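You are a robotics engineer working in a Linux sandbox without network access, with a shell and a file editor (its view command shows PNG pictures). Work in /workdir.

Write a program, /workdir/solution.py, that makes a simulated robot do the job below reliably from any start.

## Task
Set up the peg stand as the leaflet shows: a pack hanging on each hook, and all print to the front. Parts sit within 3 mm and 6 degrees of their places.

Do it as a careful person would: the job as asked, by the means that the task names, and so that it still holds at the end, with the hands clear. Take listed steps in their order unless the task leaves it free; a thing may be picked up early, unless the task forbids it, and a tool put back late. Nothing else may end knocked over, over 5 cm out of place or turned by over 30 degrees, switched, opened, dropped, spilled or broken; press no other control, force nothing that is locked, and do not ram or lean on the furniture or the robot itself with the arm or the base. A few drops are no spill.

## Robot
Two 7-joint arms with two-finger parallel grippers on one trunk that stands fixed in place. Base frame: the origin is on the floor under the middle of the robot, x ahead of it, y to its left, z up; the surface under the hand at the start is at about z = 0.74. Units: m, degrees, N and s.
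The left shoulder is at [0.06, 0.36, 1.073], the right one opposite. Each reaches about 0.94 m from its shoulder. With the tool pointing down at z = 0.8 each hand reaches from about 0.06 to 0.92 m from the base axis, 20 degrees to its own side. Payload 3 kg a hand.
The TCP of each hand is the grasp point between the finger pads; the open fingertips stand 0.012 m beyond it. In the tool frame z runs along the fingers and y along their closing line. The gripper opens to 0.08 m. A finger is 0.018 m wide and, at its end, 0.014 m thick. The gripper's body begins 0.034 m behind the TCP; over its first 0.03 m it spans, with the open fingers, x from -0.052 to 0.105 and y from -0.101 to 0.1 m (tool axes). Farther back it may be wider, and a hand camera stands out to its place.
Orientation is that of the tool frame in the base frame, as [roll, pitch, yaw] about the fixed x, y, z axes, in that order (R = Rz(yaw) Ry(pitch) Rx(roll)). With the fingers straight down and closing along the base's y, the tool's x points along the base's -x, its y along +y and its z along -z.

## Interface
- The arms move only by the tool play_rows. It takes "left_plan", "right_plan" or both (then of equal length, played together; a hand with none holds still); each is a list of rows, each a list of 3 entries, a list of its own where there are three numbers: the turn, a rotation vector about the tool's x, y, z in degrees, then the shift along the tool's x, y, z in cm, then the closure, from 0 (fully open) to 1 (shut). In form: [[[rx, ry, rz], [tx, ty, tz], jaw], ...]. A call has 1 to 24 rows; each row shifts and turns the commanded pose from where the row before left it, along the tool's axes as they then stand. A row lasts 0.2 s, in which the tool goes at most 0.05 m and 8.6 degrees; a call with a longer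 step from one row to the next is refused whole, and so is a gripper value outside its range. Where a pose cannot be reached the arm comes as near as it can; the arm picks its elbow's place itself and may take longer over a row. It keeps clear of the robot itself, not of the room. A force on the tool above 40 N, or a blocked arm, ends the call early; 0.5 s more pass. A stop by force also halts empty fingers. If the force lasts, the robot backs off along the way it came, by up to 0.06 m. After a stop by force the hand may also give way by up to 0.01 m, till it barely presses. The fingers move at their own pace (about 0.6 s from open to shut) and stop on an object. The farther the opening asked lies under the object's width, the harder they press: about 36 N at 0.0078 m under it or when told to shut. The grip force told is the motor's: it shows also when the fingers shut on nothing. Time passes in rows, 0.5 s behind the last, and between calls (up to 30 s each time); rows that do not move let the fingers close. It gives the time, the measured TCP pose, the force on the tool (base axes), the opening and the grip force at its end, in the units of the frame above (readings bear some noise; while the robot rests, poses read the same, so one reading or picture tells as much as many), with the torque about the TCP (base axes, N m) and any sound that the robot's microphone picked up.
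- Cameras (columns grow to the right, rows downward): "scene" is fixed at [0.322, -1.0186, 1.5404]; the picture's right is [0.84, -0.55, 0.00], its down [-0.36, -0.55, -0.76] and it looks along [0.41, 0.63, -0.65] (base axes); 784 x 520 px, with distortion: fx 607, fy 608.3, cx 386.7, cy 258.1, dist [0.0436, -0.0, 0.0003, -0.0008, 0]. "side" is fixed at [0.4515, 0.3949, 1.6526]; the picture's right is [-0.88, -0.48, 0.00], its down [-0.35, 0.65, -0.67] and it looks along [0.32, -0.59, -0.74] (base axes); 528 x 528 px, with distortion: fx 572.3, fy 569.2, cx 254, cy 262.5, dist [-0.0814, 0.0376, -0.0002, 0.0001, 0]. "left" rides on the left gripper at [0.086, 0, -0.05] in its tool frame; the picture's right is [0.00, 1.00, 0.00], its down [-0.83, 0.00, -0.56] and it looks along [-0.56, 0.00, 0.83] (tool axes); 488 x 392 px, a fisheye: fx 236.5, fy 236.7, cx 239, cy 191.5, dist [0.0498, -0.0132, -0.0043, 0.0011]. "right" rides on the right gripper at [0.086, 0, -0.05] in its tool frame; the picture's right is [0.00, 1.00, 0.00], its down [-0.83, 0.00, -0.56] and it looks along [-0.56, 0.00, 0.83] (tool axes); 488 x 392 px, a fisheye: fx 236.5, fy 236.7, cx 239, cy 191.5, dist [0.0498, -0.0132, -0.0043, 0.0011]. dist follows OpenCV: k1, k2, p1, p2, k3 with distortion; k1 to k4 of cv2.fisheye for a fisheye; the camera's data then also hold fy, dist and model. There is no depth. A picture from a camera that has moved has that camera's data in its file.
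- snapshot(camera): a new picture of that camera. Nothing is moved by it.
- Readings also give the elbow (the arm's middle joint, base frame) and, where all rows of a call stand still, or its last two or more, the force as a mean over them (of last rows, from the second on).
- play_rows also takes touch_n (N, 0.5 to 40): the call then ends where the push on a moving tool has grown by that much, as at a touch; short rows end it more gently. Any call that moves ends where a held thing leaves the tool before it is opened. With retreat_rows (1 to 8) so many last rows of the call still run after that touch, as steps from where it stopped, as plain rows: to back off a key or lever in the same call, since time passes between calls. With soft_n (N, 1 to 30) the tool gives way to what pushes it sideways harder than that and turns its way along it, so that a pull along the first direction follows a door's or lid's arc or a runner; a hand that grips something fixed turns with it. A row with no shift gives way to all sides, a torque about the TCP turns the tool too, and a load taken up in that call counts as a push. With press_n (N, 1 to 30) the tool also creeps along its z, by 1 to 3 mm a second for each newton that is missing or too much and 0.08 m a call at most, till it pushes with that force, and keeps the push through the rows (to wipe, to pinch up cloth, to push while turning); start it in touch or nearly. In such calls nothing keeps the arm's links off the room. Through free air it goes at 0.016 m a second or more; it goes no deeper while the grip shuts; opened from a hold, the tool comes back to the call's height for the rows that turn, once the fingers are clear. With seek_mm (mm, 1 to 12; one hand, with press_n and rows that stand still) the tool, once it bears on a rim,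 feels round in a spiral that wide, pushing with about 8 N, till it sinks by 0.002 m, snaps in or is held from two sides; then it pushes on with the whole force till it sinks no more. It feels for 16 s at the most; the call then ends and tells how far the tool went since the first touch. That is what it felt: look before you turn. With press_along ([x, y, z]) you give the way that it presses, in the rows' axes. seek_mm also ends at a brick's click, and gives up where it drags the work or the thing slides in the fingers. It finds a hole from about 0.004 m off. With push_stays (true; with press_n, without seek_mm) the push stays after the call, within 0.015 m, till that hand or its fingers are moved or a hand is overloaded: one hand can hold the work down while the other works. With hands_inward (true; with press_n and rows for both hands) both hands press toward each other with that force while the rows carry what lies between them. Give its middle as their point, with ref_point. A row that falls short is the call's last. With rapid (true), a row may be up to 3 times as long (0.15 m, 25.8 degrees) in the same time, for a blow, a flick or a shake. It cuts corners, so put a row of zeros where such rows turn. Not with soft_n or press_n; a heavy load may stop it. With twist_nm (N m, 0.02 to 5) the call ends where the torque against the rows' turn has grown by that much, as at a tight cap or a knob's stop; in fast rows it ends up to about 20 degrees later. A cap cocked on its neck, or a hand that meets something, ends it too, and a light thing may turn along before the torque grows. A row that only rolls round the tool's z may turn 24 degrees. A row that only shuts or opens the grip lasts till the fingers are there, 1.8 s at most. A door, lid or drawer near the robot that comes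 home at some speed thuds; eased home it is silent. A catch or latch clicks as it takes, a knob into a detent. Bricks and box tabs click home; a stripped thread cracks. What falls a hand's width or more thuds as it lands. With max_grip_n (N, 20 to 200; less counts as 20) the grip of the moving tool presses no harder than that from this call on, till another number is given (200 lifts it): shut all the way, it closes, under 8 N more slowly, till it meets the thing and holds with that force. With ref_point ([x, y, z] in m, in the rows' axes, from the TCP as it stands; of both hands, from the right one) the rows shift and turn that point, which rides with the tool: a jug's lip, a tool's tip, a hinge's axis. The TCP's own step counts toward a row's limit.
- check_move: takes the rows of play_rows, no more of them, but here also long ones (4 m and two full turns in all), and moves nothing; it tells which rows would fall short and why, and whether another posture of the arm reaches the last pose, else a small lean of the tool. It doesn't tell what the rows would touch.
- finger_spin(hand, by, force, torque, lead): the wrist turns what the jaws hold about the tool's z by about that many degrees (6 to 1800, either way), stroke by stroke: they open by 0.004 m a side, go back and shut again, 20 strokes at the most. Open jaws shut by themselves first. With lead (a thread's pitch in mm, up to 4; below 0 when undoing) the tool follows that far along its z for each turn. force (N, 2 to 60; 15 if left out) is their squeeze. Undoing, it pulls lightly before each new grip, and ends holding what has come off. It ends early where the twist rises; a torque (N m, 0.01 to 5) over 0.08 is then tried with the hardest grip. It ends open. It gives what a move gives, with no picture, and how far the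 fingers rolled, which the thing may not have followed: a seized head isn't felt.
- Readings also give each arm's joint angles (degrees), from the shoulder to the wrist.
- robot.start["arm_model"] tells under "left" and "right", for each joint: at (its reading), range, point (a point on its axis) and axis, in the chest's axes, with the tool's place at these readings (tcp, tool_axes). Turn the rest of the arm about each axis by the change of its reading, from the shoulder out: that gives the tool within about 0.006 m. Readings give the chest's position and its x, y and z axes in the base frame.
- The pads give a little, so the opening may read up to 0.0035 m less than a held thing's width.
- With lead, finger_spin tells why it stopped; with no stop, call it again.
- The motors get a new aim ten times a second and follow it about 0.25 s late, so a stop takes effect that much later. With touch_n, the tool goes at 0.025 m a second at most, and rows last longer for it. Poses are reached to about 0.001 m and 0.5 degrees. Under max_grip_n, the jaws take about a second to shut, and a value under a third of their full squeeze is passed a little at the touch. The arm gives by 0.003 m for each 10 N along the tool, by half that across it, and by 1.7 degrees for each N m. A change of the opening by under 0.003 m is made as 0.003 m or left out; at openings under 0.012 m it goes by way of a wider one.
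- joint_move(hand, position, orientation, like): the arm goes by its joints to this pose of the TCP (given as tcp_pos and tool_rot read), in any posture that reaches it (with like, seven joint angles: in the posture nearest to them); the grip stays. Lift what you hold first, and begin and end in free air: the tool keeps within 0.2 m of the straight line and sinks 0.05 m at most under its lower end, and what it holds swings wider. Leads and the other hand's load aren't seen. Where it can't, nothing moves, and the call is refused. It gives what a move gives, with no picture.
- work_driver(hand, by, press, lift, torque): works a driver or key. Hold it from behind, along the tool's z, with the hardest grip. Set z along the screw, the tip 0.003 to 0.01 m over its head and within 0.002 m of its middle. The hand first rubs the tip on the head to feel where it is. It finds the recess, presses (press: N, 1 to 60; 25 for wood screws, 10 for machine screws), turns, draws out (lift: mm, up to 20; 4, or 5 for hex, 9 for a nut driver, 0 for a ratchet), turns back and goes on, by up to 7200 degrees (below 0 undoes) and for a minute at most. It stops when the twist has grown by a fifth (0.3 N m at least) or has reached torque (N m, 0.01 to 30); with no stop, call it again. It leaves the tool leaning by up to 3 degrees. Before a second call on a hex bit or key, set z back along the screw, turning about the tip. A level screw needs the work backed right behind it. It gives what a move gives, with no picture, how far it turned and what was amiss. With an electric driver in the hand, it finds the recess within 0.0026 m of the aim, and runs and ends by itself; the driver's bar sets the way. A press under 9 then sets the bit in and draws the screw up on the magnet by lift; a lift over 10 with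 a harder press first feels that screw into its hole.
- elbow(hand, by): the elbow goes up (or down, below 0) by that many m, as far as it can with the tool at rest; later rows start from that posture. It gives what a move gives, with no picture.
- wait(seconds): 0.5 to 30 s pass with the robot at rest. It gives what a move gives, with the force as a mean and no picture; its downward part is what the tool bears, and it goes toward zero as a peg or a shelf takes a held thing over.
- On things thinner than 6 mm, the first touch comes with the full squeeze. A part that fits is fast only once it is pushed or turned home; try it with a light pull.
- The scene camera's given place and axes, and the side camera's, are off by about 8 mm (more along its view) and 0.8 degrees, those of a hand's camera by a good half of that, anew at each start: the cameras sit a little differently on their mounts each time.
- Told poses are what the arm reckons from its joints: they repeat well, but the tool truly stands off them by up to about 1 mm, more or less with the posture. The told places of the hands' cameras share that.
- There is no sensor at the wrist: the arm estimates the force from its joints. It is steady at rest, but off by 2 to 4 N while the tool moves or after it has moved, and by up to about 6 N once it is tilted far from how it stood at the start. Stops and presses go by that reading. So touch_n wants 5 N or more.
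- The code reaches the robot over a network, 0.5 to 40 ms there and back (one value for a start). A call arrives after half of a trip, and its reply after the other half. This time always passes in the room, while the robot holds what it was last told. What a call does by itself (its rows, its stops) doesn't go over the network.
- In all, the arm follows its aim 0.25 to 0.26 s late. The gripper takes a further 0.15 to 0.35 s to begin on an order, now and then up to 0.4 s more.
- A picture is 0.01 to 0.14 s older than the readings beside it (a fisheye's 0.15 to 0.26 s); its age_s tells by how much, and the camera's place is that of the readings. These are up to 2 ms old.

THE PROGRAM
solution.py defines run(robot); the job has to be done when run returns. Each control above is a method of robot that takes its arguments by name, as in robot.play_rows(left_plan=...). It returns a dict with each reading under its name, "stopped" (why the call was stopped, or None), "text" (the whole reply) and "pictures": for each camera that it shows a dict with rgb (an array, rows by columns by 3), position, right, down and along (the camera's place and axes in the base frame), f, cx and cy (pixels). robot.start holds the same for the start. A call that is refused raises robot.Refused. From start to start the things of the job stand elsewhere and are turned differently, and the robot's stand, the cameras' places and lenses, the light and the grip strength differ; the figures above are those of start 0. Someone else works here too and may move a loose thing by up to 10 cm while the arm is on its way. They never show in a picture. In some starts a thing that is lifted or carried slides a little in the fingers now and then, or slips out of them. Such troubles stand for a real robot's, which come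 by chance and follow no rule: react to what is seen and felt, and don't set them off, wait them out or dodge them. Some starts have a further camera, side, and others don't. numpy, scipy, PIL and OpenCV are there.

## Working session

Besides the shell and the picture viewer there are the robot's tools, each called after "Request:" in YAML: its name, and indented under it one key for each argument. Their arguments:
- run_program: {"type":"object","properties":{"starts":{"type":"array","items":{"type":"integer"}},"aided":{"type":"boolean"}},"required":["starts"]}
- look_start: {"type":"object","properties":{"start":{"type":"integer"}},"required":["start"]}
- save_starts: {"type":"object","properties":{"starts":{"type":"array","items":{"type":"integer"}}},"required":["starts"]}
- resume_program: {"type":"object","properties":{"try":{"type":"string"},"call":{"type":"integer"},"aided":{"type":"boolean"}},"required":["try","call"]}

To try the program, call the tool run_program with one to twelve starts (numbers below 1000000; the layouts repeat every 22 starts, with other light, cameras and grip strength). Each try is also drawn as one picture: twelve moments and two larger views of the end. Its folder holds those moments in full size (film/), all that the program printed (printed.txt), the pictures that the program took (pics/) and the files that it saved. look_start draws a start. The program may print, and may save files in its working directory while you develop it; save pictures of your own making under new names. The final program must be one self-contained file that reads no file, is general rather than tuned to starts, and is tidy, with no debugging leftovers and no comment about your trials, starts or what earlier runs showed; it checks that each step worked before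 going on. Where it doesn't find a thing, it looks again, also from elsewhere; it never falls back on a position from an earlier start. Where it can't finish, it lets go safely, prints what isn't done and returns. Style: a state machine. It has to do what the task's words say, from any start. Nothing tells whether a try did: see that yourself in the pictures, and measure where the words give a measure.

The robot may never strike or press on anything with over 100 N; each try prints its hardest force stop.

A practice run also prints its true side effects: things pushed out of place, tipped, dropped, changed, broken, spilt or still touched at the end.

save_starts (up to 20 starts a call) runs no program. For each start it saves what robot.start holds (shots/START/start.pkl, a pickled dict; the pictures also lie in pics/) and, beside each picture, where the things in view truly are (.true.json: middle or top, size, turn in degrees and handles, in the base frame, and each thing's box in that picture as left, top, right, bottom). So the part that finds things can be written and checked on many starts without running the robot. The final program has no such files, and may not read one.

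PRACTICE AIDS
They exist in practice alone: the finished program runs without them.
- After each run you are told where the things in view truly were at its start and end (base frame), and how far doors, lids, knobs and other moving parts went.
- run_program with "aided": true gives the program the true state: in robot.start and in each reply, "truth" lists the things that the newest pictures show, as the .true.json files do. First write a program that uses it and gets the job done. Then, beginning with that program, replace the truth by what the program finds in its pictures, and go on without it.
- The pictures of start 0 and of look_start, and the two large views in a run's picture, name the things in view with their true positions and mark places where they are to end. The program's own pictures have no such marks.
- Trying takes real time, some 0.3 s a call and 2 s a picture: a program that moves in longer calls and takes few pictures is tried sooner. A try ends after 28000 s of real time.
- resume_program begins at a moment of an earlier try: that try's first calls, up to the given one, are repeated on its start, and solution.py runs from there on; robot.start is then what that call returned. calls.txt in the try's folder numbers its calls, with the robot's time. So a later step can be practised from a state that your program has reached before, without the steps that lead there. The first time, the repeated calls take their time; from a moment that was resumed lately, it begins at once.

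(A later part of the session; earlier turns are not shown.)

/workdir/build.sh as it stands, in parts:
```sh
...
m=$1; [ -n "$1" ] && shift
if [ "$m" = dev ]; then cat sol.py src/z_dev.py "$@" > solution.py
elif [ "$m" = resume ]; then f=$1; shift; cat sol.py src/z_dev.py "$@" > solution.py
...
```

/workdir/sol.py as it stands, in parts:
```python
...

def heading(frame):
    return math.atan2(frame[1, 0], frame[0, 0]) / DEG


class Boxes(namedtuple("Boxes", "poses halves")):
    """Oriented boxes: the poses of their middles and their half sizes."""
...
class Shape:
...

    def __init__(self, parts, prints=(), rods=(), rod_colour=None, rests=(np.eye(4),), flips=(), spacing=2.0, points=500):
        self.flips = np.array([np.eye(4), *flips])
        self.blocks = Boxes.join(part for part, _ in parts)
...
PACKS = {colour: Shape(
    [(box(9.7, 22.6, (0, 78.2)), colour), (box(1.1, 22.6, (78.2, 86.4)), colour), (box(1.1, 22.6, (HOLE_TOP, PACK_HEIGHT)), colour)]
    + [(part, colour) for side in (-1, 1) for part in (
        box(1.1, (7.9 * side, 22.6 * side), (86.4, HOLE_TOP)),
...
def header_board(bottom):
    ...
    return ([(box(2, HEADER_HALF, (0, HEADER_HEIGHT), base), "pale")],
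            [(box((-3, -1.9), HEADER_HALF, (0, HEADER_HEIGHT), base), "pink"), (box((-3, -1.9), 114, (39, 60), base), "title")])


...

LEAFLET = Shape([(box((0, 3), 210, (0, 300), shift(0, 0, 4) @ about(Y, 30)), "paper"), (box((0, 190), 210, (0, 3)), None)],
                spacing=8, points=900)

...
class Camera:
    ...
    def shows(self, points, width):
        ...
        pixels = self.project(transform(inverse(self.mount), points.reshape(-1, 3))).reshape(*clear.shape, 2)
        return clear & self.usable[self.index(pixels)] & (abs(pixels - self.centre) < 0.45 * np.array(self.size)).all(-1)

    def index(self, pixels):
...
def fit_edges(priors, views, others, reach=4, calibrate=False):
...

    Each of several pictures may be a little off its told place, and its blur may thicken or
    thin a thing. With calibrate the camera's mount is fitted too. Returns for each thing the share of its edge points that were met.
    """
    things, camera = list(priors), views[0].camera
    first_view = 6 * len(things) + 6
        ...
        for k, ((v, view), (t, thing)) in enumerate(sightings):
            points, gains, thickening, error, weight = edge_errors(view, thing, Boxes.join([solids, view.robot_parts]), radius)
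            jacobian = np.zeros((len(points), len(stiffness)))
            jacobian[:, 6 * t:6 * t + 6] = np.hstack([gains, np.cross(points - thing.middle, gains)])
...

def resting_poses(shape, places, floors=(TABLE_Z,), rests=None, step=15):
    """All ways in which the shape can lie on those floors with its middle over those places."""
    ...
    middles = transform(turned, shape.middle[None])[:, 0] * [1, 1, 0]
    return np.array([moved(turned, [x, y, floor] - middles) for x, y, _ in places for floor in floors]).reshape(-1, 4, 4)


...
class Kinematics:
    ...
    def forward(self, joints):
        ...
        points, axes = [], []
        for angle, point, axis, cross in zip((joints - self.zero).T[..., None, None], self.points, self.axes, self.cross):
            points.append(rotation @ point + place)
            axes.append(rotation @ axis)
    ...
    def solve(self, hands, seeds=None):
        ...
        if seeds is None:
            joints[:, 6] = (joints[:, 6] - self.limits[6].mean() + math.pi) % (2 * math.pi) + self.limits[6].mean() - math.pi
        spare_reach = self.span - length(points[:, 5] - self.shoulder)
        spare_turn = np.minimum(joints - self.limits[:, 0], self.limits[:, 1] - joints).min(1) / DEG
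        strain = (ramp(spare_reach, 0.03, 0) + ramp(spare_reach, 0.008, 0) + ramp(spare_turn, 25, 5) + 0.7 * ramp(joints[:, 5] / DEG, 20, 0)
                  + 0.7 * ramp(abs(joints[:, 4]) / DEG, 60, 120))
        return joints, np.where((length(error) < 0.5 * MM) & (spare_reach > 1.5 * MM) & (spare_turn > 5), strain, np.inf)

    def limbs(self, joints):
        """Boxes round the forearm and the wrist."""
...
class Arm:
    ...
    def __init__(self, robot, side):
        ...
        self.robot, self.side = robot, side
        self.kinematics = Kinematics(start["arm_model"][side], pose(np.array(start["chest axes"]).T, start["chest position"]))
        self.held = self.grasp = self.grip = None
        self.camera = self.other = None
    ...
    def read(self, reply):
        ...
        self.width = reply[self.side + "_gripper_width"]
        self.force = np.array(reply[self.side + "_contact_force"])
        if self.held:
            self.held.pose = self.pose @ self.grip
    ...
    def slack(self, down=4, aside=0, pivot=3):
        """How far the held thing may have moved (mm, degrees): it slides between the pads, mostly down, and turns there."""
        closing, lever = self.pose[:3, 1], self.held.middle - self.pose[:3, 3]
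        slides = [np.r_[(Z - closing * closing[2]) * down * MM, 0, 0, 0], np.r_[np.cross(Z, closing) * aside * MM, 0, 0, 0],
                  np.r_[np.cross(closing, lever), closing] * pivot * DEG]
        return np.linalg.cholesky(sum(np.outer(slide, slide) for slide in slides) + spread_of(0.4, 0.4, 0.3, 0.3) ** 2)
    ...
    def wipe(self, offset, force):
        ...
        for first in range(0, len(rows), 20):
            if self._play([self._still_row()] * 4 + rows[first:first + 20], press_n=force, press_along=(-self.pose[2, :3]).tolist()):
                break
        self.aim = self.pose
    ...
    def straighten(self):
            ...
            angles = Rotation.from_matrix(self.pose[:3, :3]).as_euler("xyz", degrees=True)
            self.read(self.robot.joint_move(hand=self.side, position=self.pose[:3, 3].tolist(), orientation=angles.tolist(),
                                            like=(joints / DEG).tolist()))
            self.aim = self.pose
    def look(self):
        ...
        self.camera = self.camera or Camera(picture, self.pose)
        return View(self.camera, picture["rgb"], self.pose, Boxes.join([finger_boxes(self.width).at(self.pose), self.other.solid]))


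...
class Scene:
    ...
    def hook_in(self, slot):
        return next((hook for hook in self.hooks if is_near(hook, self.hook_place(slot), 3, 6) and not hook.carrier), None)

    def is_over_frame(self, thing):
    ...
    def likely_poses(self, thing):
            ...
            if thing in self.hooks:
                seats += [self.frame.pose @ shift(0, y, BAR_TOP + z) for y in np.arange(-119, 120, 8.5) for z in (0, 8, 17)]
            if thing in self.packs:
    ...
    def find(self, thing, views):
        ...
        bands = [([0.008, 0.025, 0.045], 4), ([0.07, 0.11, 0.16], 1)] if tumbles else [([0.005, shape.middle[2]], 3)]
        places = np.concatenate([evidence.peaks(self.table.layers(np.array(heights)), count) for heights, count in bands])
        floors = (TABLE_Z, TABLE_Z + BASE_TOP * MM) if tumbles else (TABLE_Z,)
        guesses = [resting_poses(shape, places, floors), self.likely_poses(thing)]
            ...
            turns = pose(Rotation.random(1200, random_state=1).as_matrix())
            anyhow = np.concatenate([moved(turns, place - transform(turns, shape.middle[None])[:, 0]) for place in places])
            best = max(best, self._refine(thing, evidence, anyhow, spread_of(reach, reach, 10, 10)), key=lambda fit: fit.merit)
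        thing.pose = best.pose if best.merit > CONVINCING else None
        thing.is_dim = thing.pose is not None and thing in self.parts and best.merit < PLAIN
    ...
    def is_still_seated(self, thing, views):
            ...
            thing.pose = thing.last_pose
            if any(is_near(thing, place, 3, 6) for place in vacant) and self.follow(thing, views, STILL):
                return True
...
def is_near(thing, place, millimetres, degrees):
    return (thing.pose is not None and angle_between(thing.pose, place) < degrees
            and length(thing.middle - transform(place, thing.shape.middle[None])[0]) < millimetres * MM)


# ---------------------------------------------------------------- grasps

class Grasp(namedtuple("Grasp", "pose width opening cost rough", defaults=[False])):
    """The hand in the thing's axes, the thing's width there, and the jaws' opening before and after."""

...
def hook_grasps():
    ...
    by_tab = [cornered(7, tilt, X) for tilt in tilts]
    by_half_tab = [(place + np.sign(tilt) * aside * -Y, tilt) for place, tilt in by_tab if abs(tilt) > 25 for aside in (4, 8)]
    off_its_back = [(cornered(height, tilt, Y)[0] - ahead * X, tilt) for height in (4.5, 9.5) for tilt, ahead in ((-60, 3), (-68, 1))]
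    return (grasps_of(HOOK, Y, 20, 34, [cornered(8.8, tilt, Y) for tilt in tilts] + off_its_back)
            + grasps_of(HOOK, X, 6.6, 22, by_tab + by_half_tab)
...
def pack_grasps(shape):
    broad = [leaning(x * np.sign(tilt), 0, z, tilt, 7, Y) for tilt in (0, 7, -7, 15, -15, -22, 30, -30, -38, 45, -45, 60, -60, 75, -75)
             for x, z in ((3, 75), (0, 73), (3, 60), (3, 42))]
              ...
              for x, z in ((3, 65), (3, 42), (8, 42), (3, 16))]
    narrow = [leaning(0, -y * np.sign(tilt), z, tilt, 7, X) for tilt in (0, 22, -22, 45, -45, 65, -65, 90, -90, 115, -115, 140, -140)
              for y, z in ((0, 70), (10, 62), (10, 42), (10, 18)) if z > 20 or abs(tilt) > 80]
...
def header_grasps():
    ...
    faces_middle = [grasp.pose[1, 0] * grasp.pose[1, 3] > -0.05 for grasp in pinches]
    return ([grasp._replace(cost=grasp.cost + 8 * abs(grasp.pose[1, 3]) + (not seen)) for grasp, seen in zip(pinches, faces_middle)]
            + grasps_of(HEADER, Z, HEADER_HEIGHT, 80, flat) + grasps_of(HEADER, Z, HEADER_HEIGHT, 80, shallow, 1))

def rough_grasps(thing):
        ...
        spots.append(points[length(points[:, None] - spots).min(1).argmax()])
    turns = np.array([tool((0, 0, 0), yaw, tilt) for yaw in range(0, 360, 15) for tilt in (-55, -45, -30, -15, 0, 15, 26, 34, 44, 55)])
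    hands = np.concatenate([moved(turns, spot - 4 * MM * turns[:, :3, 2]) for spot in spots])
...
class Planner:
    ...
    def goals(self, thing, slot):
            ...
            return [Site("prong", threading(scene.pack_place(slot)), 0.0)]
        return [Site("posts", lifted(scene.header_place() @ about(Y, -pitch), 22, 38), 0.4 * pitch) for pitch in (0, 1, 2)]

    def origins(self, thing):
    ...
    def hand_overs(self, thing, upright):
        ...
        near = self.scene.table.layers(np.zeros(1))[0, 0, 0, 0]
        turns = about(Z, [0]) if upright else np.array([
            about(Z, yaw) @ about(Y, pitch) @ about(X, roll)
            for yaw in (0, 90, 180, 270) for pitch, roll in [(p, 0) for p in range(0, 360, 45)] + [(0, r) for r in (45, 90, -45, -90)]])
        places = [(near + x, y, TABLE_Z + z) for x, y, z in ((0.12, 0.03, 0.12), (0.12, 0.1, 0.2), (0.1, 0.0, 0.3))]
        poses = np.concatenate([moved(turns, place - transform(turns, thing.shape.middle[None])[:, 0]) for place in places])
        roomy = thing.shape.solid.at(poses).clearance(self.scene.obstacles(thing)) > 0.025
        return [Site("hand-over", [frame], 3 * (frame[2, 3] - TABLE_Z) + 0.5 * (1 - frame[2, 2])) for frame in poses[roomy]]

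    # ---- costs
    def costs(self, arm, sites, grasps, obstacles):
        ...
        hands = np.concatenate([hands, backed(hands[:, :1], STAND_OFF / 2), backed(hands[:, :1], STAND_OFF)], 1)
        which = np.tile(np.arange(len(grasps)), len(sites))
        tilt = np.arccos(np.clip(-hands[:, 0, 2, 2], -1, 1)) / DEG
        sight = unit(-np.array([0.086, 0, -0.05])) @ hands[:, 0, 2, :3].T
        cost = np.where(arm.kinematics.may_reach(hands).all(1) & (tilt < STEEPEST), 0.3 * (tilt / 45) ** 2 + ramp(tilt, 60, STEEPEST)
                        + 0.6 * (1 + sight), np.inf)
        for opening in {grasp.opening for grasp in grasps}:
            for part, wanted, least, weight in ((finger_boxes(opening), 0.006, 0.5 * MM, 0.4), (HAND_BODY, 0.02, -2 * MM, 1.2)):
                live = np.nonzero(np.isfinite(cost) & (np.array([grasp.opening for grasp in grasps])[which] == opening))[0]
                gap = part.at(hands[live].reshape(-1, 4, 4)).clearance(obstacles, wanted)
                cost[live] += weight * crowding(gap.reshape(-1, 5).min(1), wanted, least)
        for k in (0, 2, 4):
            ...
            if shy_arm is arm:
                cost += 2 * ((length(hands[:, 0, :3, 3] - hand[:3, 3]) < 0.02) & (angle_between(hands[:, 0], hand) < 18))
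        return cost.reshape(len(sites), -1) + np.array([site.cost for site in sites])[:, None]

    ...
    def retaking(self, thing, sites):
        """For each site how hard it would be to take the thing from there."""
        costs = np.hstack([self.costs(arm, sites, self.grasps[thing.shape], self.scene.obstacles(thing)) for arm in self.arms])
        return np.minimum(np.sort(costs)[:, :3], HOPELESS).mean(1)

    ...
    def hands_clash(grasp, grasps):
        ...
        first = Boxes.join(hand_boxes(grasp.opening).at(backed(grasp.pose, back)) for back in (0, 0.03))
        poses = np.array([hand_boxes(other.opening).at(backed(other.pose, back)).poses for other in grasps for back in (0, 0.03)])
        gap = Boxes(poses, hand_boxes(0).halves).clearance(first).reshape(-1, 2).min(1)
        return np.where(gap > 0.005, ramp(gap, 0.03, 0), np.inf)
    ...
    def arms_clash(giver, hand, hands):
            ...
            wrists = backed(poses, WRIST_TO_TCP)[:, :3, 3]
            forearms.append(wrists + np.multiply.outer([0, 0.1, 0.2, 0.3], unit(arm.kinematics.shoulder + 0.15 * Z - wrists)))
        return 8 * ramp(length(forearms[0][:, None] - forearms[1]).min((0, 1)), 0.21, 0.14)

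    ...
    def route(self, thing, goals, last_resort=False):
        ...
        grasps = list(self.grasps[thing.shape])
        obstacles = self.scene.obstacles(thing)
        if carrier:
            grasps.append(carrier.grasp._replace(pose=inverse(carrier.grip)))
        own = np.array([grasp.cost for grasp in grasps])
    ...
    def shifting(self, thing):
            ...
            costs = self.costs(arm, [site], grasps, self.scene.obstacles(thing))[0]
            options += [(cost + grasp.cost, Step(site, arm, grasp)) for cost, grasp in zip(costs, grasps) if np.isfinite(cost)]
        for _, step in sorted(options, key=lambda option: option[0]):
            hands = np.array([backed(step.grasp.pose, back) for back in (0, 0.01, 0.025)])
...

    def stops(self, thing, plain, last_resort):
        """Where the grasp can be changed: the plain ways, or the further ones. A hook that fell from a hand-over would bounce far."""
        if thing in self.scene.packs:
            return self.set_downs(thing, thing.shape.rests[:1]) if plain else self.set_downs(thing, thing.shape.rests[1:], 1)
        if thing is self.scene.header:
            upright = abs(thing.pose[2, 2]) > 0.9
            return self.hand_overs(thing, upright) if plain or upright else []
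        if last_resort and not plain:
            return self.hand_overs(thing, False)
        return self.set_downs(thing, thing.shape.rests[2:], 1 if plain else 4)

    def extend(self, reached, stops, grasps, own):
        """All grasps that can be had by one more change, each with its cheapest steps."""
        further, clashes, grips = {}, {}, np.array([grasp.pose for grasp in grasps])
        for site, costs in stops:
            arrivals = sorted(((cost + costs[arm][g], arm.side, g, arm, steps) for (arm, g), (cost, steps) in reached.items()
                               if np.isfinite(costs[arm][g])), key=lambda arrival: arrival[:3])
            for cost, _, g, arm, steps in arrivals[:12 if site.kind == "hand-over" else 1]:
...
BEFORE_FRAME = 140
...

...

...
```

```bash
cd /workdir && W=250 ./lg.sh 026 74 399 450 | cut -c1-250; echo; W=200 ./lg.sh 026 78 197 212; echo; W=200 ./lg.sh 026 74 245 281 | grep -v measure | head -30
```

```text
#399 follow hook [104, 105] True [1.4, 1.31] moved [0.5 0.1 -2.8 -0.2 0.5 0.1] ERR [-0.2 0 0.5] yaw -0.2 tilt 0.3/1
#399 CHOOSE ('hook', 0)
#399 PLAN ('hook', 0)
#399 route origin lean0 right x[0 7 20] from[0 -17 98] cam[0 -10 -2] | bar lean0 right 
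#399 PICK ('hook', 0)
#404 follow hook [106] True [1.83] moved [-1.3 0.8 -0.3 0.3 0 0.5] ERR [-1.5 0.6 0.2] yaw 0.3 tilt 0.4/1
#408 follow hook [107, 106] True [1.8] moved [0 -0.4 0.9 -0.8 -0.3 -0] ERR [-1.5 0.2 1] yaw 0.2 tilt 0.7/1
#412 follow hook [108, 107, 106] True [1.78] moved [0 0 0.2 0.1 -0.1 0.3] ERR [-1.5 0 1.1] yaw 0.6 tilt 0.8/1
#414 jaws right 0 {'max_grip_n': 200} -> 0.0062 F [2.2 1.2 2.7]
#415 PLAN ('hook', 0)
#415 route bar lean0 right 
#415 PUT ('hook', 0)
#416 move right 13 (0.6618 -0.0585 0.9727)[179.9 10 -90.1] [-0.9 -1.7 0 -0.2 0.2 -0.2] q [25 25 -1 100 12 52 -72]
#422 follow hook [109, 110] True [1.85] moved [-0.3 0.3 -0.1 0.3 -0.9 -0.3] ERR [-0.2 1.5 1.3] yaw -0.5 tilt 0.9/1
#422 track hook [109, 110] True moved [-0.3 0.3 -0.1 0.3 -0.9 -0.3] ERR [-0.2 1.5 1.3] yaw -0.5 tilt 0.9/1
#426 measure frame [111, 112] met 0.72 moved [-2.2 0.2 0.1 0.1 -0.1 -0] ERR [-1 0.7 0.3] yaw -0.1 tilt 0.0/0
#426 follow hook [111, 112] True [1.84] moved [0 0.2 -0.3 0 0.1 0.1] ERR [-0.2 1.7 1.2] yaw -0.4 tilt 0.9/1
#426 measure hook [111, 112] met 0.86 moved [-0.1 0.2 -0.2 0.1 -0.1 -0] ERR [-0.4 2 1] yaw -0.5 tilt 1.3/1
#426 measure frame [111, 112] met 0.73 moved [-0.1 0 0 0 0 -0] ERR [-1 0.7 0.3] yaw -0.2 tilt 0.1/0
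#426 track hook [111, 112] True moved [-0.3 0.4 -0.3 0.1 -0.3 -0.1] ERR [-0.4 2 1] yaw -0.5 tilt 1.3/1
#431 follow hook [113, 114] True [1.89] moved [0.2 0.1 -0.5 -0.2 0.3 0.1] ERR [-1.1 2 0.5] yaw -0.0 tilt 0.5/0
#431 measure hook [113, 114] met 0.85 moved [0 0.2 -0.2 0.1 0 -0] ERR [-1.4 2.3 0.5] yaw -0.2 tilt 0.1/0
#431 measure frame [113, 114] met 0.66 moved [0 0 0.1 0 0.1 0] ERR [-1.1 0.5 0.6] yaw -0.1 tilt 0.1/0
#431 track hook [113, 114] True moved [-0.1 0.3 -0.3 0 0 -0.1] ERR [-1.4 2.3 0.5] yaw -0.2 tilt 0.1/0
#437 follow hook [115, 116] True [1.87] moved [0.3 -0.2 0.2 -0.3 0.6 0.2] ERR [-0.5 1.8 0.6] yaw 0.1 tilt 0.4/0
#437 measure hook [115, 116] met 0.84 moved [0 0.1 0 0.1 0.1 -0] ERR [-0.9 2.1 0.4] yaw -0.1 tilt 0.1/0
#437 measure frame [115, 116] met 0.68 moved [0 0 0 0 0 0] ERR [-1.1 0.5 0.9] yaw -0.1 tilt 0.2/0
#437 track hook [115, 116] True moved [-0.1 -0.1 0.1 0 0.4 0] ERR [-0.9 2.1 0.4] yaw -0.1 tilt 0.1/0
#440 STOP right stopped in row 18 (right hand): the force on the tool passed its limit at 40 N (the readings are from after the stop); the command F [0.6, 1.6, 3.9] []
#440 feel right True left [-0.1 0.6 2.8 -0.1 -0.1 -0.1] F [0.6 1.6 3.9]
#444 follow hook [117, 118] True [1.52, 1.47] moved [0.4 -0.4 0.3 -0.2 0.7 0.4] ERR [-0.9 1.6 1.3] yaw 0.2 tilt 0.5/0
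#444 track hook [117, 118] True moved [-0.1 -0.5 0.3 -0.5 0.2 0.3] ERR [-1.3 1.5 0.9] yaw 0.1 tilt 0.7/0
#446 CHECK ('hook', 0)
#450 follow hook [119, 120] True [1.2] moved [-0.1 -1.1 0.8 -0.6 -0.4 0.2] ERR [-1.4 0.3 2.6] yaw 0.4 tilt 1.4/1
#450 measure hook [119, 120] met 0.80 moved [-0.1 0.3 -0.5 0.1 0 0.2] ERR [-1.5 0.5 2.1] yaw 0.6 tilt 1.3/1
#450 measure frame [119, 120] met 0.69 moved [-0.2 -0.1 -0.4 0.1 0.2 -0] ERR [-1 0.3 0.7] yaw -0.1 tilt 0.0/0
#450 CHOOSE ('hook', 0)
#450 PLAN ('red pack', 0)
#450 STOPPED FOR PRACTICE
#450 Traceback (most recent call last):
 File "solution.py", line 2460, in run
 job = DEV['job'] = Job(spy); job.run()
 ~~~~~~~^^
 File "solution.py", line 2170, in run
 state = getattr(self, state.name.lower())()
 File "solution.py", line 2446, in g
 if name == 'plan' and DEV.get('at_plan'): DEV['at_plan'](job)
 ~~~~~~~~~~~~~~^^^^^
 File "solution.py", line 2497, in _at_plan
 if STOP_AFTER and STOP_AFTER(job): log('STOPPED FOR PRACTICE'); raise SystemError('stop')
 ^^^^^^^^^^^^^^^^^^^^^^^^^
SystemError: stop


#197 follow hook [50, 51] True [1.13, 1.13] moved [-0.1 -0.1 1.2 -0.3 0 0.3] ERR [0.6 -0.9 1.6] yaw -0.4 tilt 0.1/0
#197 measure hook [50, 51] met 0.79 moved [-0.1 0 -0.3 -0.1 -0.1 0] ERR [0.5 -0.9 1.2] yaw -0.4 tilt 0.3/0
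#197 measure frame [50, 51] met 0.77 moved [0 -0.2 0 0 0 -0] ERR [0.4 -0.4 0.2] yaw -0.1 tilt 0.2/0
#197 CHOOSE ('hook', 1)
#197 PLAN ('hook', 0)
#197 route origin lean0 right x[0 -9 22] from[0 -64 77] cam[0 8 6] | bar lean0 right 
#197 PICK ('hook', 0)
#203 follow hook [52] True [1.51, 1.45] moved [7.7 -1.2 0.5 -0.6 0 -3] ERR [5.6 -3.2 1.1] yaw 83.9 tilt 90.1/90
#207 follow hook [53, 52] True [0.94, 0.91] moved [-7.9 0.5 -0.4 -0.2 -0.4 -0.2] ERR [-2.5 -2.7 0.9] yaw 83.7 tilt 90.6/90
#211 follow hook [54, 53, 52] False [0.38, 0.52] moved [0 0 0 0 0 0] ERR [-2.5 -2.7 0.9] yaw 83.7 tilt 90.6/90
#211 LOST hook (0.6443 0.2735 0.7505)[-90.6 0.6 86.7]
#211 TROUBLE the hook is not where it was
#211 RECOVER ('hook', 0)
#211 CHOOSE ('hook', 0)
#211 SEARCH ('hook', 0)
 File "solution.py", line 2460, in run
 job = DEV['job'] = Job(spy); job.run()
 ~~~~~~~^^
 File "solution.py", line 2170, in run
 state = getattr(self, state.name.lower())()
 File "solution.py", line 2446, in g
 if name == 'plan' and DEV.get('at_plan'): DEV['at_plan'](job)
 ~~~~~~~~~~~~~~^^^^^
 File "solution.py", line 2497, in _at_plan
 if STOP_AFTER and STOP_AFTER(job): log('STOPPED FOR PRACTICE'); raise SystemError('stop')
 ^^^^^^^^^^^^^^^^^^^^^^^^^
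SystemError: stop


#245 PLAN ('hook', 0)
#245 route rack lean0 right y[-2 0 24] from[50 0 87] cam[-9 0 5] | rack lean0 right y[0 0 21] from[0 0 100] cam[-10 0 0] | rack lean0 right x[0 7 20] from[0 -17 98] cam[0 -10 -2] | bar lean0 right 
#245 PUT ('hook', 0)
#248 move right 34 (0.7104 0.1419 0.8538)[179.8 39.6 -90.3] [-1.8 0.2 -0.4 0 0.3 0] q [17 61 25 69 23 36 -80]
#253 follow hook [60, 61] True [1.27, 1.27] moved [-0.3 0.8 0.4 1.8 -0.1 -0.1] ERR [-0.5 0.4 1.9] yaw -0.2 tilt 1.8/0
#253 track hook [60, 61] True moved [-0.3 0.7 0.3 1.5 -0.2 -0.1] ERR [-0.4 0.3 1.8] yaw -0.2 tilt 1.4/0
#257 follow hook [62, 63] True [1.31, 1.33] moved [0 0.1 0.1 0.1 0.1 -0] ERR [-0.5 0.4 1.9] yaw -0.3 tilt 1.5/0
#257 track hook [62, 63] True moved [-0.2 0 -0.1 -0.2 0 -0.1] ERR [-0.6 0.3 1.8] yaw -0.3 tilt 1.3/0
#262 follow hook [64, 65] True [1.33, 1.33] moved [0.2 -0.1 0 -1.2 -0.1 0.1] ERR [-0.9 0 1.3] yaw -0.3 tilt 1.3/1
#262 track hook [64, 65] True moved [-0.1 0.1 -0.1 -1.3 -0.2 -0.3] ERR [-1.2 0 1.2] yaw -0.6 tilt 1.4/1
#268 follow hook [66, 67] True [1.29, 1.3] moved [0.2 0.2 0.2 0.7 0.4 0.5] ERR [-1.2 0.5 1.7] yaw 0.4 tilt 1.0/1
#268 track hook [66, 67] True moved [-0.1 0.2 0.2 0.5 0.3 0.4] ERR [-1.4 0.4 1.7] yaw 0.4 tilt 0.9/1
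#271 feel right False left [-0.4 0.8 2.1 0.2 0 0] F [-1.9 -0.1 7.8]
#275 follow hook [68, 69] True [1.07, 1.09] moved [0.5 0.2 -0.1 -0.2 -0.1 0.1] ERR [-0.7 1.1 1.6] yaw -0.0 tilt 0.2/0
#275 track hook [68, 69] True moved [-0.1 0.5 0.1 0.5 0.2 -0] ERR [-1.3 1.3 1.6] yaw -0.1 tilt 0.8/0
#277 CHECK ('hook', 0)
#281 follow hook [70, 71] True [1.57, 1.56] moved [0.1 0.5 -0.8 1.4 0.7 -0.2] ERR [-1.3 1.8 0.5] yaw -0.3 tilt 2.4/1
#281 CHOOSE ('hook', 0)
#281 PLAN ('hook', 0)
#281 route origin lean0 right y[-2 0 24] from[50 0 87] cam[-9 0 5] | rack lean0 right y[0 0 21] from[0 0 100] cam[10 0 0] | rack lean0 right x[0 7 20] from[0 -17 98] cam[0 -10 -2] | bar lean0 right 
#281 PICK ('hook', 0)
 File "solution.py", line 2460, in run
 job = DEV['job'] = Job(spy); job.run()
 ~~~~~~~^^
 File "solution.py", line 2170, in run
 state = getattr(self, state.name.lower())()
 File "solution.py", line 2446, in g
 if name == 'plan' and DEV.get('at_plan'): DEV['at_plan'](job)
 ~~~~~~~~~~~~~~^^^^^
 File "solution.py", line 2497, in _at_plan
```

```bash
cd /workdir && ./build.sh && python3 - <<'EOF'
import ast,re,collections
src=open('sol.py').read(); tree=ast.parse(src)
names=collections.Counter(re.findall(r'[A-Za-z_]\w*',re.sub(r'""".*?"""','',src,flags=re.S)))
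defs=set()
for n in ast.walk(tree):
    if isinstance(n,(ast.FunctionDef,ast.ClassDef)): defs.add(n.name)
    if isinstance(n,ast.Name) and isinstance(n.ctx,ast.Store): defs.add(n.id)
    if isinstance(n,ast.Attribute) and isinstance(n.ctx,ast.Store): defs.add(n.attr)
    if isinstance(n,ast.arg): defs.add(n.arg)
    if isinstance(n,ast.alias): defs.add(n.asname or n.name)
print('once:',[d for d in sorted(defs) if names[d]<2])
# locals stored but never loaded
for f in ast.walk(tree):
    if isinstance(f,ast.FunctionDef):
        st={n.id for n in ast.walk(f) if isinstance(n,ast.Name) and isinstance(n.ctx,ast.Store)}|{a.arg for a in f.args.args}
        ld={n.id for n in ast.walk(f) if isinstance(n,ast.Name) and isinstance(n.ctx,ast.Load)}
        if st-ld-{'_','self'}: print(f.name,st-ld-{'_','self'})
at_s={n.attr for n in ast.walk(tree) if isinstance(n,ast.Attribute) and isinstance(n.ctx,ast.Store)}
at_l={n.attr for n in ast.walk(tree) if isinstance(n,ast.Attribute) and isinstance(n.ctx,ast.Load)}
print('attrs',at_s-at_l)
L=src.split('\n'); print(len(L),[sum(len(l)>k for l in L) for k in (100,110,120,130)])
for i,l in enumerate(L):
    if len(l)>120: print(i+1,len(l),l.strip()[:60])
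EOF
python3 -m pyflakes sol.py 2>&1 | head -3; python3 -m black --version 2>&1 | head -1
```

```text
once: ['choose', 'give_up', 'heading', 'recover', 'review']
attrs {'force'}
2322 [247, 129, 56, 13]
175 122 def __init__(self, parts, prints=(), rods=(), rod_colour=Non
284 132 [(box(9.7, 22.6, (0, 78.2)), colour), (box(1.1, 22.6, (78.2,
296 128 [(box((-3, -1.9), HEADER_HALF, (0, HEADER_HEIGHT), base), "p
307 123 LEAFLET = Shape([(box((0, 3), 210, (0, 300), shift(0, 0, 4) 
461 121 return clear & self.usable[self.index(pixels)] & (abs(pixels
671 133 thin a thing. With calibrate the camera's mount is fitted to
690 127 points, gains, thickening, error, weight = edge_errors(view,
759 121 return np.array([moved(turned, [x, y, floor] - middles) for 
802 122 for angle, point, axis, cross in zip((joints - self.zero).T[
836 125 joints[:, 6] = (joints[:, 6] - self.limits[6].mean() + math.
839 140 strain = (ramp(spare_reach, 0.03, 0) + ramp(spare_reach, 0.0
841 121 return joints, np.where((length(error) < 0.5 * MM) & (spare_
860 126 self.kinematics = Kinematics(start["arm_model"][side], pose(
895 124 """How far the held thing may have moved (mm, degrees): it s
897 124 slides = [np.r_[(Z - closing * closing[2]) * down * MM, 0, 0
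976 133 if self._play([self._still_row()] * 4 + rows[first:first + 2
994 124 self.read(self.robot.joint_move(hand=self.side, position=sel
1003 131 return View(self.camera, picture["rgb"], self.pose, Boxes.jo
1060 123 return next((hook for hook in self.hooks if is_near(hook, se
1205 124 seats += [self.frame.pose @ shift(0, y, BAR_TOP + z) for y i
1218 122 places = np.concatenate([evidence.peaks(self.table.layers(np
1226 123 anyhow = np.concatenate([moved(turns, place - transform(turn
1227 127 best = max(best, self._refine(thing, evidence, anyhow, sprea
1308 126 by_half_tab = [(place + np.sign(tilt) * aside * -Y, tilt) fo
1309 134 off_its_back = [(cornered(height, tilt, Y)[0] - ahead * X, t
1321 135 broad = [leaning(x * np.sign(tilt), 0, z, tilt, 7, Y) for ti
1325 133 narrow = [leaning(0, -y * np.sign(tilt), z, tilt, 7, X) for 
1339 132 return ([grasp._replace(cost=grasp.cost + 8 * abs(grasp.pose
1349 135 turns = np.array([tool((0, 0, 0), yaw, tilt) for yaw in rang
1445 123 return [Site("posts", lifted(scene.header_place() @ about(Y,
1498 136 for yaw in (0, 90, 180, 270) for pitch, roll in [(p, 0) for 
1500 124 poses = np.concatenate([moved(turns, place - transform(turns
1502 124 return [Site("hand-over", [frame], 3 * (frame[2, 3] - TABLE_
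1516 133 cost = np.where(arm.kinematics.may_reach(hands).all(1) & (ti
1519 128 for part, wanted, least, weight in ((finger_boxes(opening), 
1520 123 live = np.nonzero(np.isfinite(cost) & (np.array([grasp.openi
1531 121 cost += 2 * ((length(hands[:, 0, :3, 3] - hand[:3, 3]) < 0.0
1541 127 costs = np.hstack([self.costs(arm, sites, self.grasps[thing.
1555 130 poses = np.array([hand_boxes(other.opening).at(backed(other.
1565 126 forearms.append(wrists + np.multiply.outer([0, 0.1, 0.2, 0.3
1612 127 options += [(cost + grasp.cost, Step(site, arm, grasp)) for 
1651 134 """Where the grasp can be changed: the plain ways, or the fu
1653 125 return self.set_downs(thing, thing.shape.rests[:1]) if plain
1665 125 arrivals = sorted(((cost + costs[arm][g], arm.side, g, arm, 
1691 122 """Lists of corners between two places: short ones first, th
1716 125 ends_turn = turn_vector(np.array([start, goal]) @ inverse(ki
1732 124 if self.keeps_gap(parts.at(hands).clearance(obstacles), 0.01
1735 126 and self.keeps_gap(kinematics.limbs(joints).clearance(self.s
1784 121 HEADER_SIDESTEPS = [(0, 0), (0.4, 0), (-0.4, 0), (0, 0.6), (
1845 121 """Search the pictures for what is missing. What shows only 
1849 122 while thing.pose is not None and thing.is_dim and all(length
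2134 122 scene.measure({thing: FREE / 3 for thing in things if thing.
2148 125 State = Enum("State", "SURVEY CHOOSE SEARCH PLAN PICK HAND_O
2192 122 hung = [is_near(pack, scene.pack_place(slot), 3, 6) and not 
2241 128 steps = self.planner.route(thing, self.planner.goals(*self.t
2250 123 return {"origin": State.PICK, "hand-over": State.HAND_OVER, 
python3.13: No module named pyflakes
python3.13: No module named black
```

```bash
cd /workdir && cp sol.py tmp/sol_before.py && mkdir -p bak && cp -r src bak/src_ctx9 && cat > tmp/e.py <<'EOF'
import sys; sys.path.insert(0,'/workdir')
from ed import *
B,C,D,E,F,G,H='b_shapes.py','c_vision.py','d_arm.py','e_scene.py','f_planner.py','g_skills.py','h_main.py'
sub(B,'''rests=(np.eye(4),), flips=(), spacing=2.0, points=500):''','''rests=(np.eye(4),), flips=(),
                 spacing=2.0, points=500):''')
sub(B,'''(box(1.1, 22.6, (78.2, 86.4)), colour), (box(1.1, 22.6, (HOLE_TOP''','''(box(1.1, 22.6, (78.2, 86.4)), colour),
     (box(1.1, 22.6, (HOLE_TOP''')
sub(B,'''base), "pink"), (box((-3, -1.9), 114''','''base), "pink"),
             (box((-3, -1.9), 114''')
sub(B,'''"paper"), (box((0, 190), 210, (0, 3)), None)],
                spacing=8''','''"paper"),
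                 (box((0, 190), 210, (0, 3)), None)], spacing=8''')
sub(C,'''        return clear & self.usable[self.index(pixels)] & (abs(pixels - self.centre) < 0.45 * np.array(self.size)).all(-1)
''','''        inside = (abs(pixels - self.centre) < 0.45 * np.array(self.size)).all(-1)
        return clear & inside & self.usable[self.index(pixels)]
''')
sub(C,'''    Each of several pictures may be a little off its told place, and its blur may thicken or
    thin a thing. With calibrate the camera's mount is fitted too. Returns for each thing the share of its edge points that were met.
''','''    Each of several pictures may be a little off its told place, and its blur may thicken or
    thin a thing. With calibrate the camera's mount is fitted too. Returns for each thing the
    share of its edge points that were met.
''')
sub(C,'''            points, gains, thickening, error, weight = edge_errors(view, thing, Boxes.join([solids, view.robot_parts]), radius)
''','''            in_the_way = Boxes.join([solids, view.robot_parts])
            points, gains, thickening, error, weight = edge_errors(view, thing, in_the_way, radius)
''')
sub(C,'''    return np.array([moved(turned, [x, y, floor] - middles) for x, y, _ in places for floor in floors]).reshape(-1, 4, 4)
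''','''    poses = [moved(turned, [x, y, floor] - middles) for x, y, _ in places for floor in floors]
    return np.array(poses).reshape(-1, 4, 4)
''')
sub(D,'''        for angle, point, axis, cross in zip((joints - self.zero).T[..., None, None], self.points, self.axes, self.cross):
''','''        angles = (joints - self.zero).T[..., None, None]
        for angle, point, axis, cross in zip(angles, self.points, self.axes, self.cross):
''')
sub(D,'''            joints[:, 6] = (joints[:, 6] - self.limits[6].mean() + math.pi) % (2 * math.pi) + self.limits[6].mean() - math.pi
''','''            lowest_roll = self.limits[6].mean() - math.pi
            joints[:, 6] = lowest_roll + (joints[:, 6] - lowest_roll) % (2 * math.pi)
''')
sub(D,'''ramp(spare_turn, 25, 5) + 0.7 * ramp(joints[:, 5] / DEG, 20, 0)
                  + 0.7 * ramp(abs(joints[:, 4]) / DEG, 60, 120))
        return joints, np.where((length(error) < 0.5 * MM) & (spare_reach > 1.5 * MM) & (spare_turn > 5), strain, np.inf)
''','''ramp(spare_turn, 25, 5)
                  + 0.7 * ramp(joints[:, 5] / DEG, 20, 0) + 0.7 * ramp(abs(joints[:, 4]) / DEG, 60, 120))
        is_reached = (length(error) < 0.5 * MM) & (spare_reach > 1.5 * MM) & (spare_turn > 5)
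        return joints, np.where(is_reached, strain, np.inf)
''')
sub(D,'''        self.kinematics = Kinematics(start["arm_model"][side], pose(np.array(start["chest axes"]).T, start["chest position"]))
''','''        chest = pose(np.array(start["chest axes"]).T, start["chest position"])
        self.kinematics = Kinematics(start["arm_model"][side], chest)
''')
sub(D,'''        """How far the held thing may have moved (mm, degrees): it slides between the pads, mostly down, and turns there."""
''','''        """How far the held thing may have moved (mm, degrees): it slides, mostly down, and turns between the pads."""
''')
sub(D,'''        slides = [np.r_[(Z - closing * closing[2]) * down * MM, 0, 0, 0], np.r_[np.cross''','''        slides = [np.r_[(Z - closing * closing[2]) * down * MM, 0, 0, 0],
                  np.r_[np.cross''')
sub(D,'''            if self._play([self._still_row()] * 4 + rows[first:first + 20], press_n=force, press_along=(-self.pose[2, :3]).tolist()):
''','''            down = (-self.pose[2, :3]).tolist()
            if self._play([self._still_row()] * 4 + rows[first:first + 20], press_n=force, press_along=down):
''')
sub(D,'''position=self.pose[:3, 3].tolist(), orientation=angles.tolist(),
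                                            like=''','''position=self.pose[:3, 3].tolist(),
                                            orientation=angles.tolist(), like=''')
sub(D,'''        return View(self.camera, picture["rgb"], self.pose, Boxes.join([finger_boxes(self.width).at(self.pose), self.other.solid]))
''','''        robot_parts = Boxes.join([finger_boxes(self.width).at(self.pose), self.other.solid])
        return View(self.camera, picture["rgb"], self.pose, robot_parts)
''')
sub(D,'''        self.force = np.array(reply[self.side + "_contact_force"])
''','')
sub('a_geometry.py','''def heading(frame):
    return math.atan2(frame[1, 0], frame[0, 0]) / DEG


''','')
sub('z_dev.py','''def log(*a):''','''def heading(frame): return math.atan2(frame[1, 0], frame[0, 0]) / DEG
def log(*a):''')
sub('z_dev.py','''wrap(Arm, 'look', _look)''','''wrap(Arm, 'look', _look)
wrap(Arm, 'read', lambda r, a, reply: setattr(a, 'force', np.array(reply[a.side + '_contact_force'])))''')
sub(E,'''        return next((hook for hook in self.hooks if is_near(hook, self.hook_place(slot), 3, 6) and not hook.carrier), None)
''','''        return next((hook for hook in self.hooks if is_placed(hook, self.hook_place(slot))), None)
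''')
sub(E,'''            if any(is_near(thing, place, 3, 6) for place in vacant)''','''            if any(is_placed(thing, place) for place in vacant)''')
sub(E,'''shape.middle[None])[0]) < millimetres * MM)
''','''shape.middle[None])[0]) < millimetres * MM)


def is_placed(thing, place):
    """Whether a thing sits free at a place, as closely as the task asks."""
    return is_near(thing, place, 3, 6) and not thing.carrier
''')
sub(H,'''[is_near(pack, scene.pack_place(slot), 3, 6) and not pack.carrier for''','''[is_placed(pack, scene.pack_place(slot)) for''')
sub(H,'''if scene.header.carrier or not is_near(scene.header, scene.header_place(), 3, 6):''','''if not is_placed(scene.header, scene.header_place()):''')
sub(E,'''shift(0, y, BAR_TOP + z) for y in np.arange''','''shift(0, y, BAR_TOP + z)
                          for y in np.arange''')
sub(E,'''        places = np.concatenate([evidence.peaks(self.table.layers(np.array(heights)), count) for heights, count in bands])
''','''        places = np.concatenate([evidence.peaks(self.table.layers(heights), count) for heights, count in bands])
''')
sub(E,'''            anyhow = np.concatenate([moved(turns, place - transform(turns, shape.middle[None])[:, 0]) for place in places])
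            best = max(best, self._refine(thing, evidence, anyhow, spread_of(reach, reach, 10, 10)), key=lambda fit: fit.merit)
''','''            tumbled = self._refine(thing, evidence, centred(shape, turns, places), spread_of(reach, reach, 10, 10))
            best = max(best, tumbled, key=lambda fit: fit.merit)
''')
sub(C,'''def resting_poses(''','''def centred(shape, turns, places):
    """The shape in each of those turns with its middle at each of those places."""
    middles = transform(turns, shape.middle[None])[:, 0]
    return np.concatenate([moved(turns, place - middles) for place in places])


def resting_poses(''')
sub(F,'''np.concatenate([moved(turns, place - transform(turns, thing.shape.middle[None])[:, 0]) for place in places])''','''centred(thing.shape, turns, places)''')
sub(F,'''    by_half_tab = [(place + np.sign(tilt) * aside * -Y, tilt) for place, tilt in by_tab if abs(tilt) > 25 for aside in (4, 8)]
    off_its_back = [(cornered(height, tilt, Y)[0] - ahead * X, tilt) for height in (4.5, 9.5) for tilt, ahead in ((-60, 3), (-68, 1))]
''','''    by_half_tab = [(place + np.sign(tilt) * aside * -Y, tilt)
                   for place, tilt in by_tab if abs(tilt) > 25 for aside in (4, 8)]
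    off_its_back = [(cornered(height, tilt, Y)[0] - ahead * X, tilt)
                    for height in (4.5, 9.5) for tilt, ahead in ((-60, 3), (-68, 1))]
''')
sub(F,'''tilt, 7, Y) for tilt in (0, 7, -7,''','''tilt, 7, Y)
             for tilt in (0, 7, -7,''')
sub(F,'''tilt, 7, X) for tilt in (0, 22,''','''tilt, 7, X)
              for tilt in (0, 22,''')
sub(F,'''+ (not seen)) for grasp, seen in''','''+ (not seen))
             for grasp, seen in''')
sub(F,'''tool((0, 0, 0), yaw, tilt) for yaw in range(0, 360, 15) for tilt in (-55,''','''tool((0, 0, 0), yaw, tilt)
                      for yaw in range(0, 360, 15) for tilt in (-55,''')
sub(F,'''22, 38), 0.4 * pitch) for pitch in''','''22, 38), 0.4 * pitch)
                for pitch in''')
sub(F,'''        turns = about(Z, [0]) if upright else np.array([
            about(Z, yaw) @ about(Y, pitch) @ about(X, roll)
            for yaw in (0, 90, 180, 270) for pitch, roll in [(p, 0) for p in range(0, 360, 45)] + [(0, r) for r in (45, 90, -45, -90)]])
''','''        tilts = np.concatenate([about(Y, np.arange(0, 360, 45)), about(X, [45, 90, -45, -90])])
        turns = about(Z, [0]) if upright else np.concatenate([about(Z, yaw) @ tilts for yaw in (0, 90, 180, 270)])
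''')
sub(F,'''0.5 * (1 - frame[2, 2])) for frame in poses[roomy]]''','''0.5 * (1 - frame[2, 2]))
                for frame in poses[roomy]]''')
sub(F,'''        cost = np.where(arm.kinematics.may_reach(hands).all(1) & (tilt < STEEPEST), 0.3 * (tilt / 45) ** 2 + ramp(tilt, 60, STEEPEST)
                        + 0.6 * (1 + sight), np.inf)
        for opening in {grasp.opening for grasp in grasps}:
            for part, wanted, least, weight in ((finger_boxes(opening), 0.006, 0.5 * MM, 0.4), (HAND_BODY, 0.02, -2 * MM, 1.2)):
                live = np.nonzero(np.isfinite(cost) & (np.array([grasp.opening for grasp in grasps])[which] == opening))[0]
''','''        cost = np.where(arm.kinematics.may_reach(hands).all(1) & (tilt < STEEPEST),
                        0.3 * (tilt / 45) ** 2 + ramp(tilt, 60, STEEPEST) + 0.6 * (1 + sight), np.inf)
        for opening in set(openings):
            for part, wanted, least, weight in ((finger_boxes(opening), 0.006, 0.5 * MM, 0.4),
                                                (HAND_BODY, 0.02, -2 * MM, 1.2)):
                live = np.nonzero(np.isfinite(cost) & (openings == opening))[0]
''')
sub(F,'''        which = np.tile(np.arange(len(grasps)), len(sites))
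''','''        openings = np.tile([grasp.opening for grasp in grasps], len(sites))
''')
sub(F,'''                cost += 2 * ((length(hands[:, 0, :3, 3] - hand[:3, 3]) < 0.02) & (angle_between(hands[:, 0], hand) < 18))
''','''                cost += 2 * (length(hands[:, 0, :3, 3] - hand[:3, 3]) < 0.02) * (angle_between(hands[:, 0], hand) < 18)
''')
sub(F,'''        costs = np.hstack([self.costs(arm, sites, self.grasps[thing.shape], self.scene.obstacles(thing)) for arm in self.arms])
''','''        obstacles = self.scene.obstacles(thing)
        costs = np.hstack([self.costs(arm, sites, self.grasps[thing.shape], obstacles) for arm in self.arms])
''')
sub(F,'''back)).poses for other in grasps for back''','''back)).poses
                          for other in grasps for back''')
sub(F,'''            forearms.append(wrists + np.multiply.outer([0, 0.1, 0.2, 0.3], unit(arm.kinematics.shoulder + 0.15 * Z - wrists)))
''','''            to_elbow = unit(arm.kinematics.shoulder + 0.15 * Z - wrists)
            forearms.append(wrists + np.multiply.outer([0, 0.1, 0.2, 0.3], to_elbow))
''')
sub(F,'''Step(site, arm, grasp)) for cost, grasp in zip(costs, grasps) if np.isfinite(cost)]
        for _, step''','''Step(site, arm, grasp))
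                        for cost, grasp in zip(costs, grasps) if np.isfinite(cost)]
        for _, step''')
between(F,'''    def stops(self, thing, plain, last_resort):''','''    def extend(''','''    def stops(self, thing, plain, last_resort):
        """Where the grasp can be changed: the plain ways, or the further ones.

        A hook is handed over only as a last resort, since from that height it may bounce off the table.
        """
        rests = thing.shape.rests
        if thing in self.scene.packs:
            return self.set_downs(thing, rests[:1]) if plain else self.set_downs(thing, rests[1:], 1)
        if thing is self.scene.header:
            upright = abs(thing.pose[2, 2]) > 0.9
            return self.hand_overs(thing, upright) if plain or upright else []
        if last_resort and not plain:
            return self.hand_overs(thing, False)
        return self.set_downs(thing, rests[2:], 1 if plain else 4)

''')
sub(F,'''arm, steps) for (arm, g), (cost, steps) in reached.items()
                               if np.isfinite(costs[arm][g])), key=''','''arm, steps)
                               for (arm, g), (cost, steps) in reached.items() if np.isfinite(costs[arm][g])),
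                              key=''')
sub(F,'''        """Lists of corners between two places: short ones first, then random ones. A load stays low, in case it falls."""''','''        """Lists of corners between two places, short ones first. A load stays low, so that it can't fall far."""''')
sub(F,'''        ends_turn = turn_vector(np.array([start, goal]) @ inverse(kinematics.forward(np.array([arm.joints, end_joints]))[0]))
''','''        reckoned = kinematics.forward(np.array([arm.joints, end_joints]))[0]
        ends_turn = turn_vector(np.array([start, goal]) @ inverse(reckoned))
''')
sub(F,'''            if self.keeps_gap(parts.at(hands).clearance(obstacles), 0.018, from_ends) and self.stays_over_table(arm, hands):
                joints, strain = kinematics.solve(hands, seeds)
                if ((np.isfinite(strain) | (from_ends.min(0) < 0.03)).all()
                        and self.keeps_gap(kinematics.limbs(joints).clearance(self.scene.obstacles(arm.held)), 0, from_ends)):
''','''            hand_gaps = parts.at(hands).clearance(obstacles)
            if self.keeps_gap(hand_gaps, 0.018, from_ends) and self.stays_over_table(arm, hands):
                joints, strain = kinematics.solve(hands, seeds)
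                arm_gaps = kinematics.limbs(joints).clearance(self.scene.obstacles(arm.held))
                if (np.isfinite(strain) | (from_ends.min(0) < 0.03)).all() and self.keeps_gap(arm_gaps, 0, from_ends):
''')
sub(G,'''(0.4, -0.9), (-0.4, 0.9),
                    (1.3, 0)''','''(0.4, -0.9),
                    (-0.4, 0.9), (1.3, 0)''')
sub(G,'''        """Search the pictures for what is missing. What shows only dimly is looked at from close by, and sought anew."""''','''        """Search the pictures for what is missing. What shows only dimly is sought anew from close by."""''')
sub(G,'''            while thing.pose is not None and thing.is_dim and all(length(thing.middle - spot) > 0.03 for spot in visited):
''','''            while (thing.pose is not None and thing.is_dim
                   and all(length(thing.middle - spot) > 0.03 for spot in visited)):
''')
sub(G,'''            scene.measure({thing: FREE / 3 for thing in things if thing.pose is not None} | {scene.frame: SURE}, views, 3)
''','''            found = {thing: FREE / 3 for thing in things if thing.pose is not None}
            scene.measure(found | {scene.frame: SURE}, views, 3)
''')
sub(H,'''State = Enum("State", "SURVEY CHOOSE SEARCH PLAN PICK HAND_OVER DRAG PUT LAY_ASIDE CHECK REVIEW RECOVER GIVE_UP FINISH DONE")
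''','''class State(Enum):
    SURVEY = "look over the whole table"
    CHOOSE = "take up the first open task"
    SEARCH = "look for a thing that has gone"
    PLAN = "find the next step towards the thing's place"
    PICK = "take the thing"
    HAND_OVER = "pass it to the other hand"
    DRAG = "slide it to where it can be taken"
    PUT = "put it in its place, or down for a new grasp"
    LAY_ASIDE = "lay it on the table as it is held"
    CHECK = "see that it stayed where it was put"
    REVIEW = "measure the whole stand"
    RECOVER = "draw back and look again after a trouble"
    GIVE_UP = "lay down what is held"
    FINISH = "report, and take the hands away"
    DONE = "return"


''')
sub(H,'''        steps = self.planner.route(thing, self.planner.goals(*self.task), last_resort=self.counts["laid aside", self.task] >= 2)
''','''        last_resort = self.counts["laid aside", self.task] >= 2
        steps = self.planner.route(thing, self.planner.goals(*self.task), last_resort)
''')
sub(H,'''        return {"origin": State.PICK, "hand-over": State.HAND_OVER, "drag": State.DRAG}.get(self.step.site.kind, State.PUT)
''','''        return STATE_FOR_SITE.get(self.step.site.kind, State.PUT)
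''')
sub(H,'''SURVEY_OFFSETS = ''','''STATE_FOR_SITE = {"origin": State.PICK, "hand-over": State.HAND_OVER, "drag": State.DRAG}
SURVEY_OFFSETS = ''')
EOF
python3 tmp/e.py && ./build.sh && awk 'length>120{print FILENAME":"FNR": "length": "$0}' src/[a-h]_*.py; cat ed.py
```

```text
def sub(f,a,b,n=1):
    s=open('/workdir/src/'+f).read(); assert s.count(a)>=1,(f,a); open('/workdir/src/'+f,'w').write(s.replace(a,b) if n==0 else s.replace(a,b,n))
def between(f,a,b,new):
    """replace from the start of a up to (not including) b"""
    s=open('/workdir/src/'+f).read(); i=s.index(a); j=s.index(b,i) if b else len(s); open('/workdir/src/'+f,'w').write(s[:i]+new+s[j:])
```

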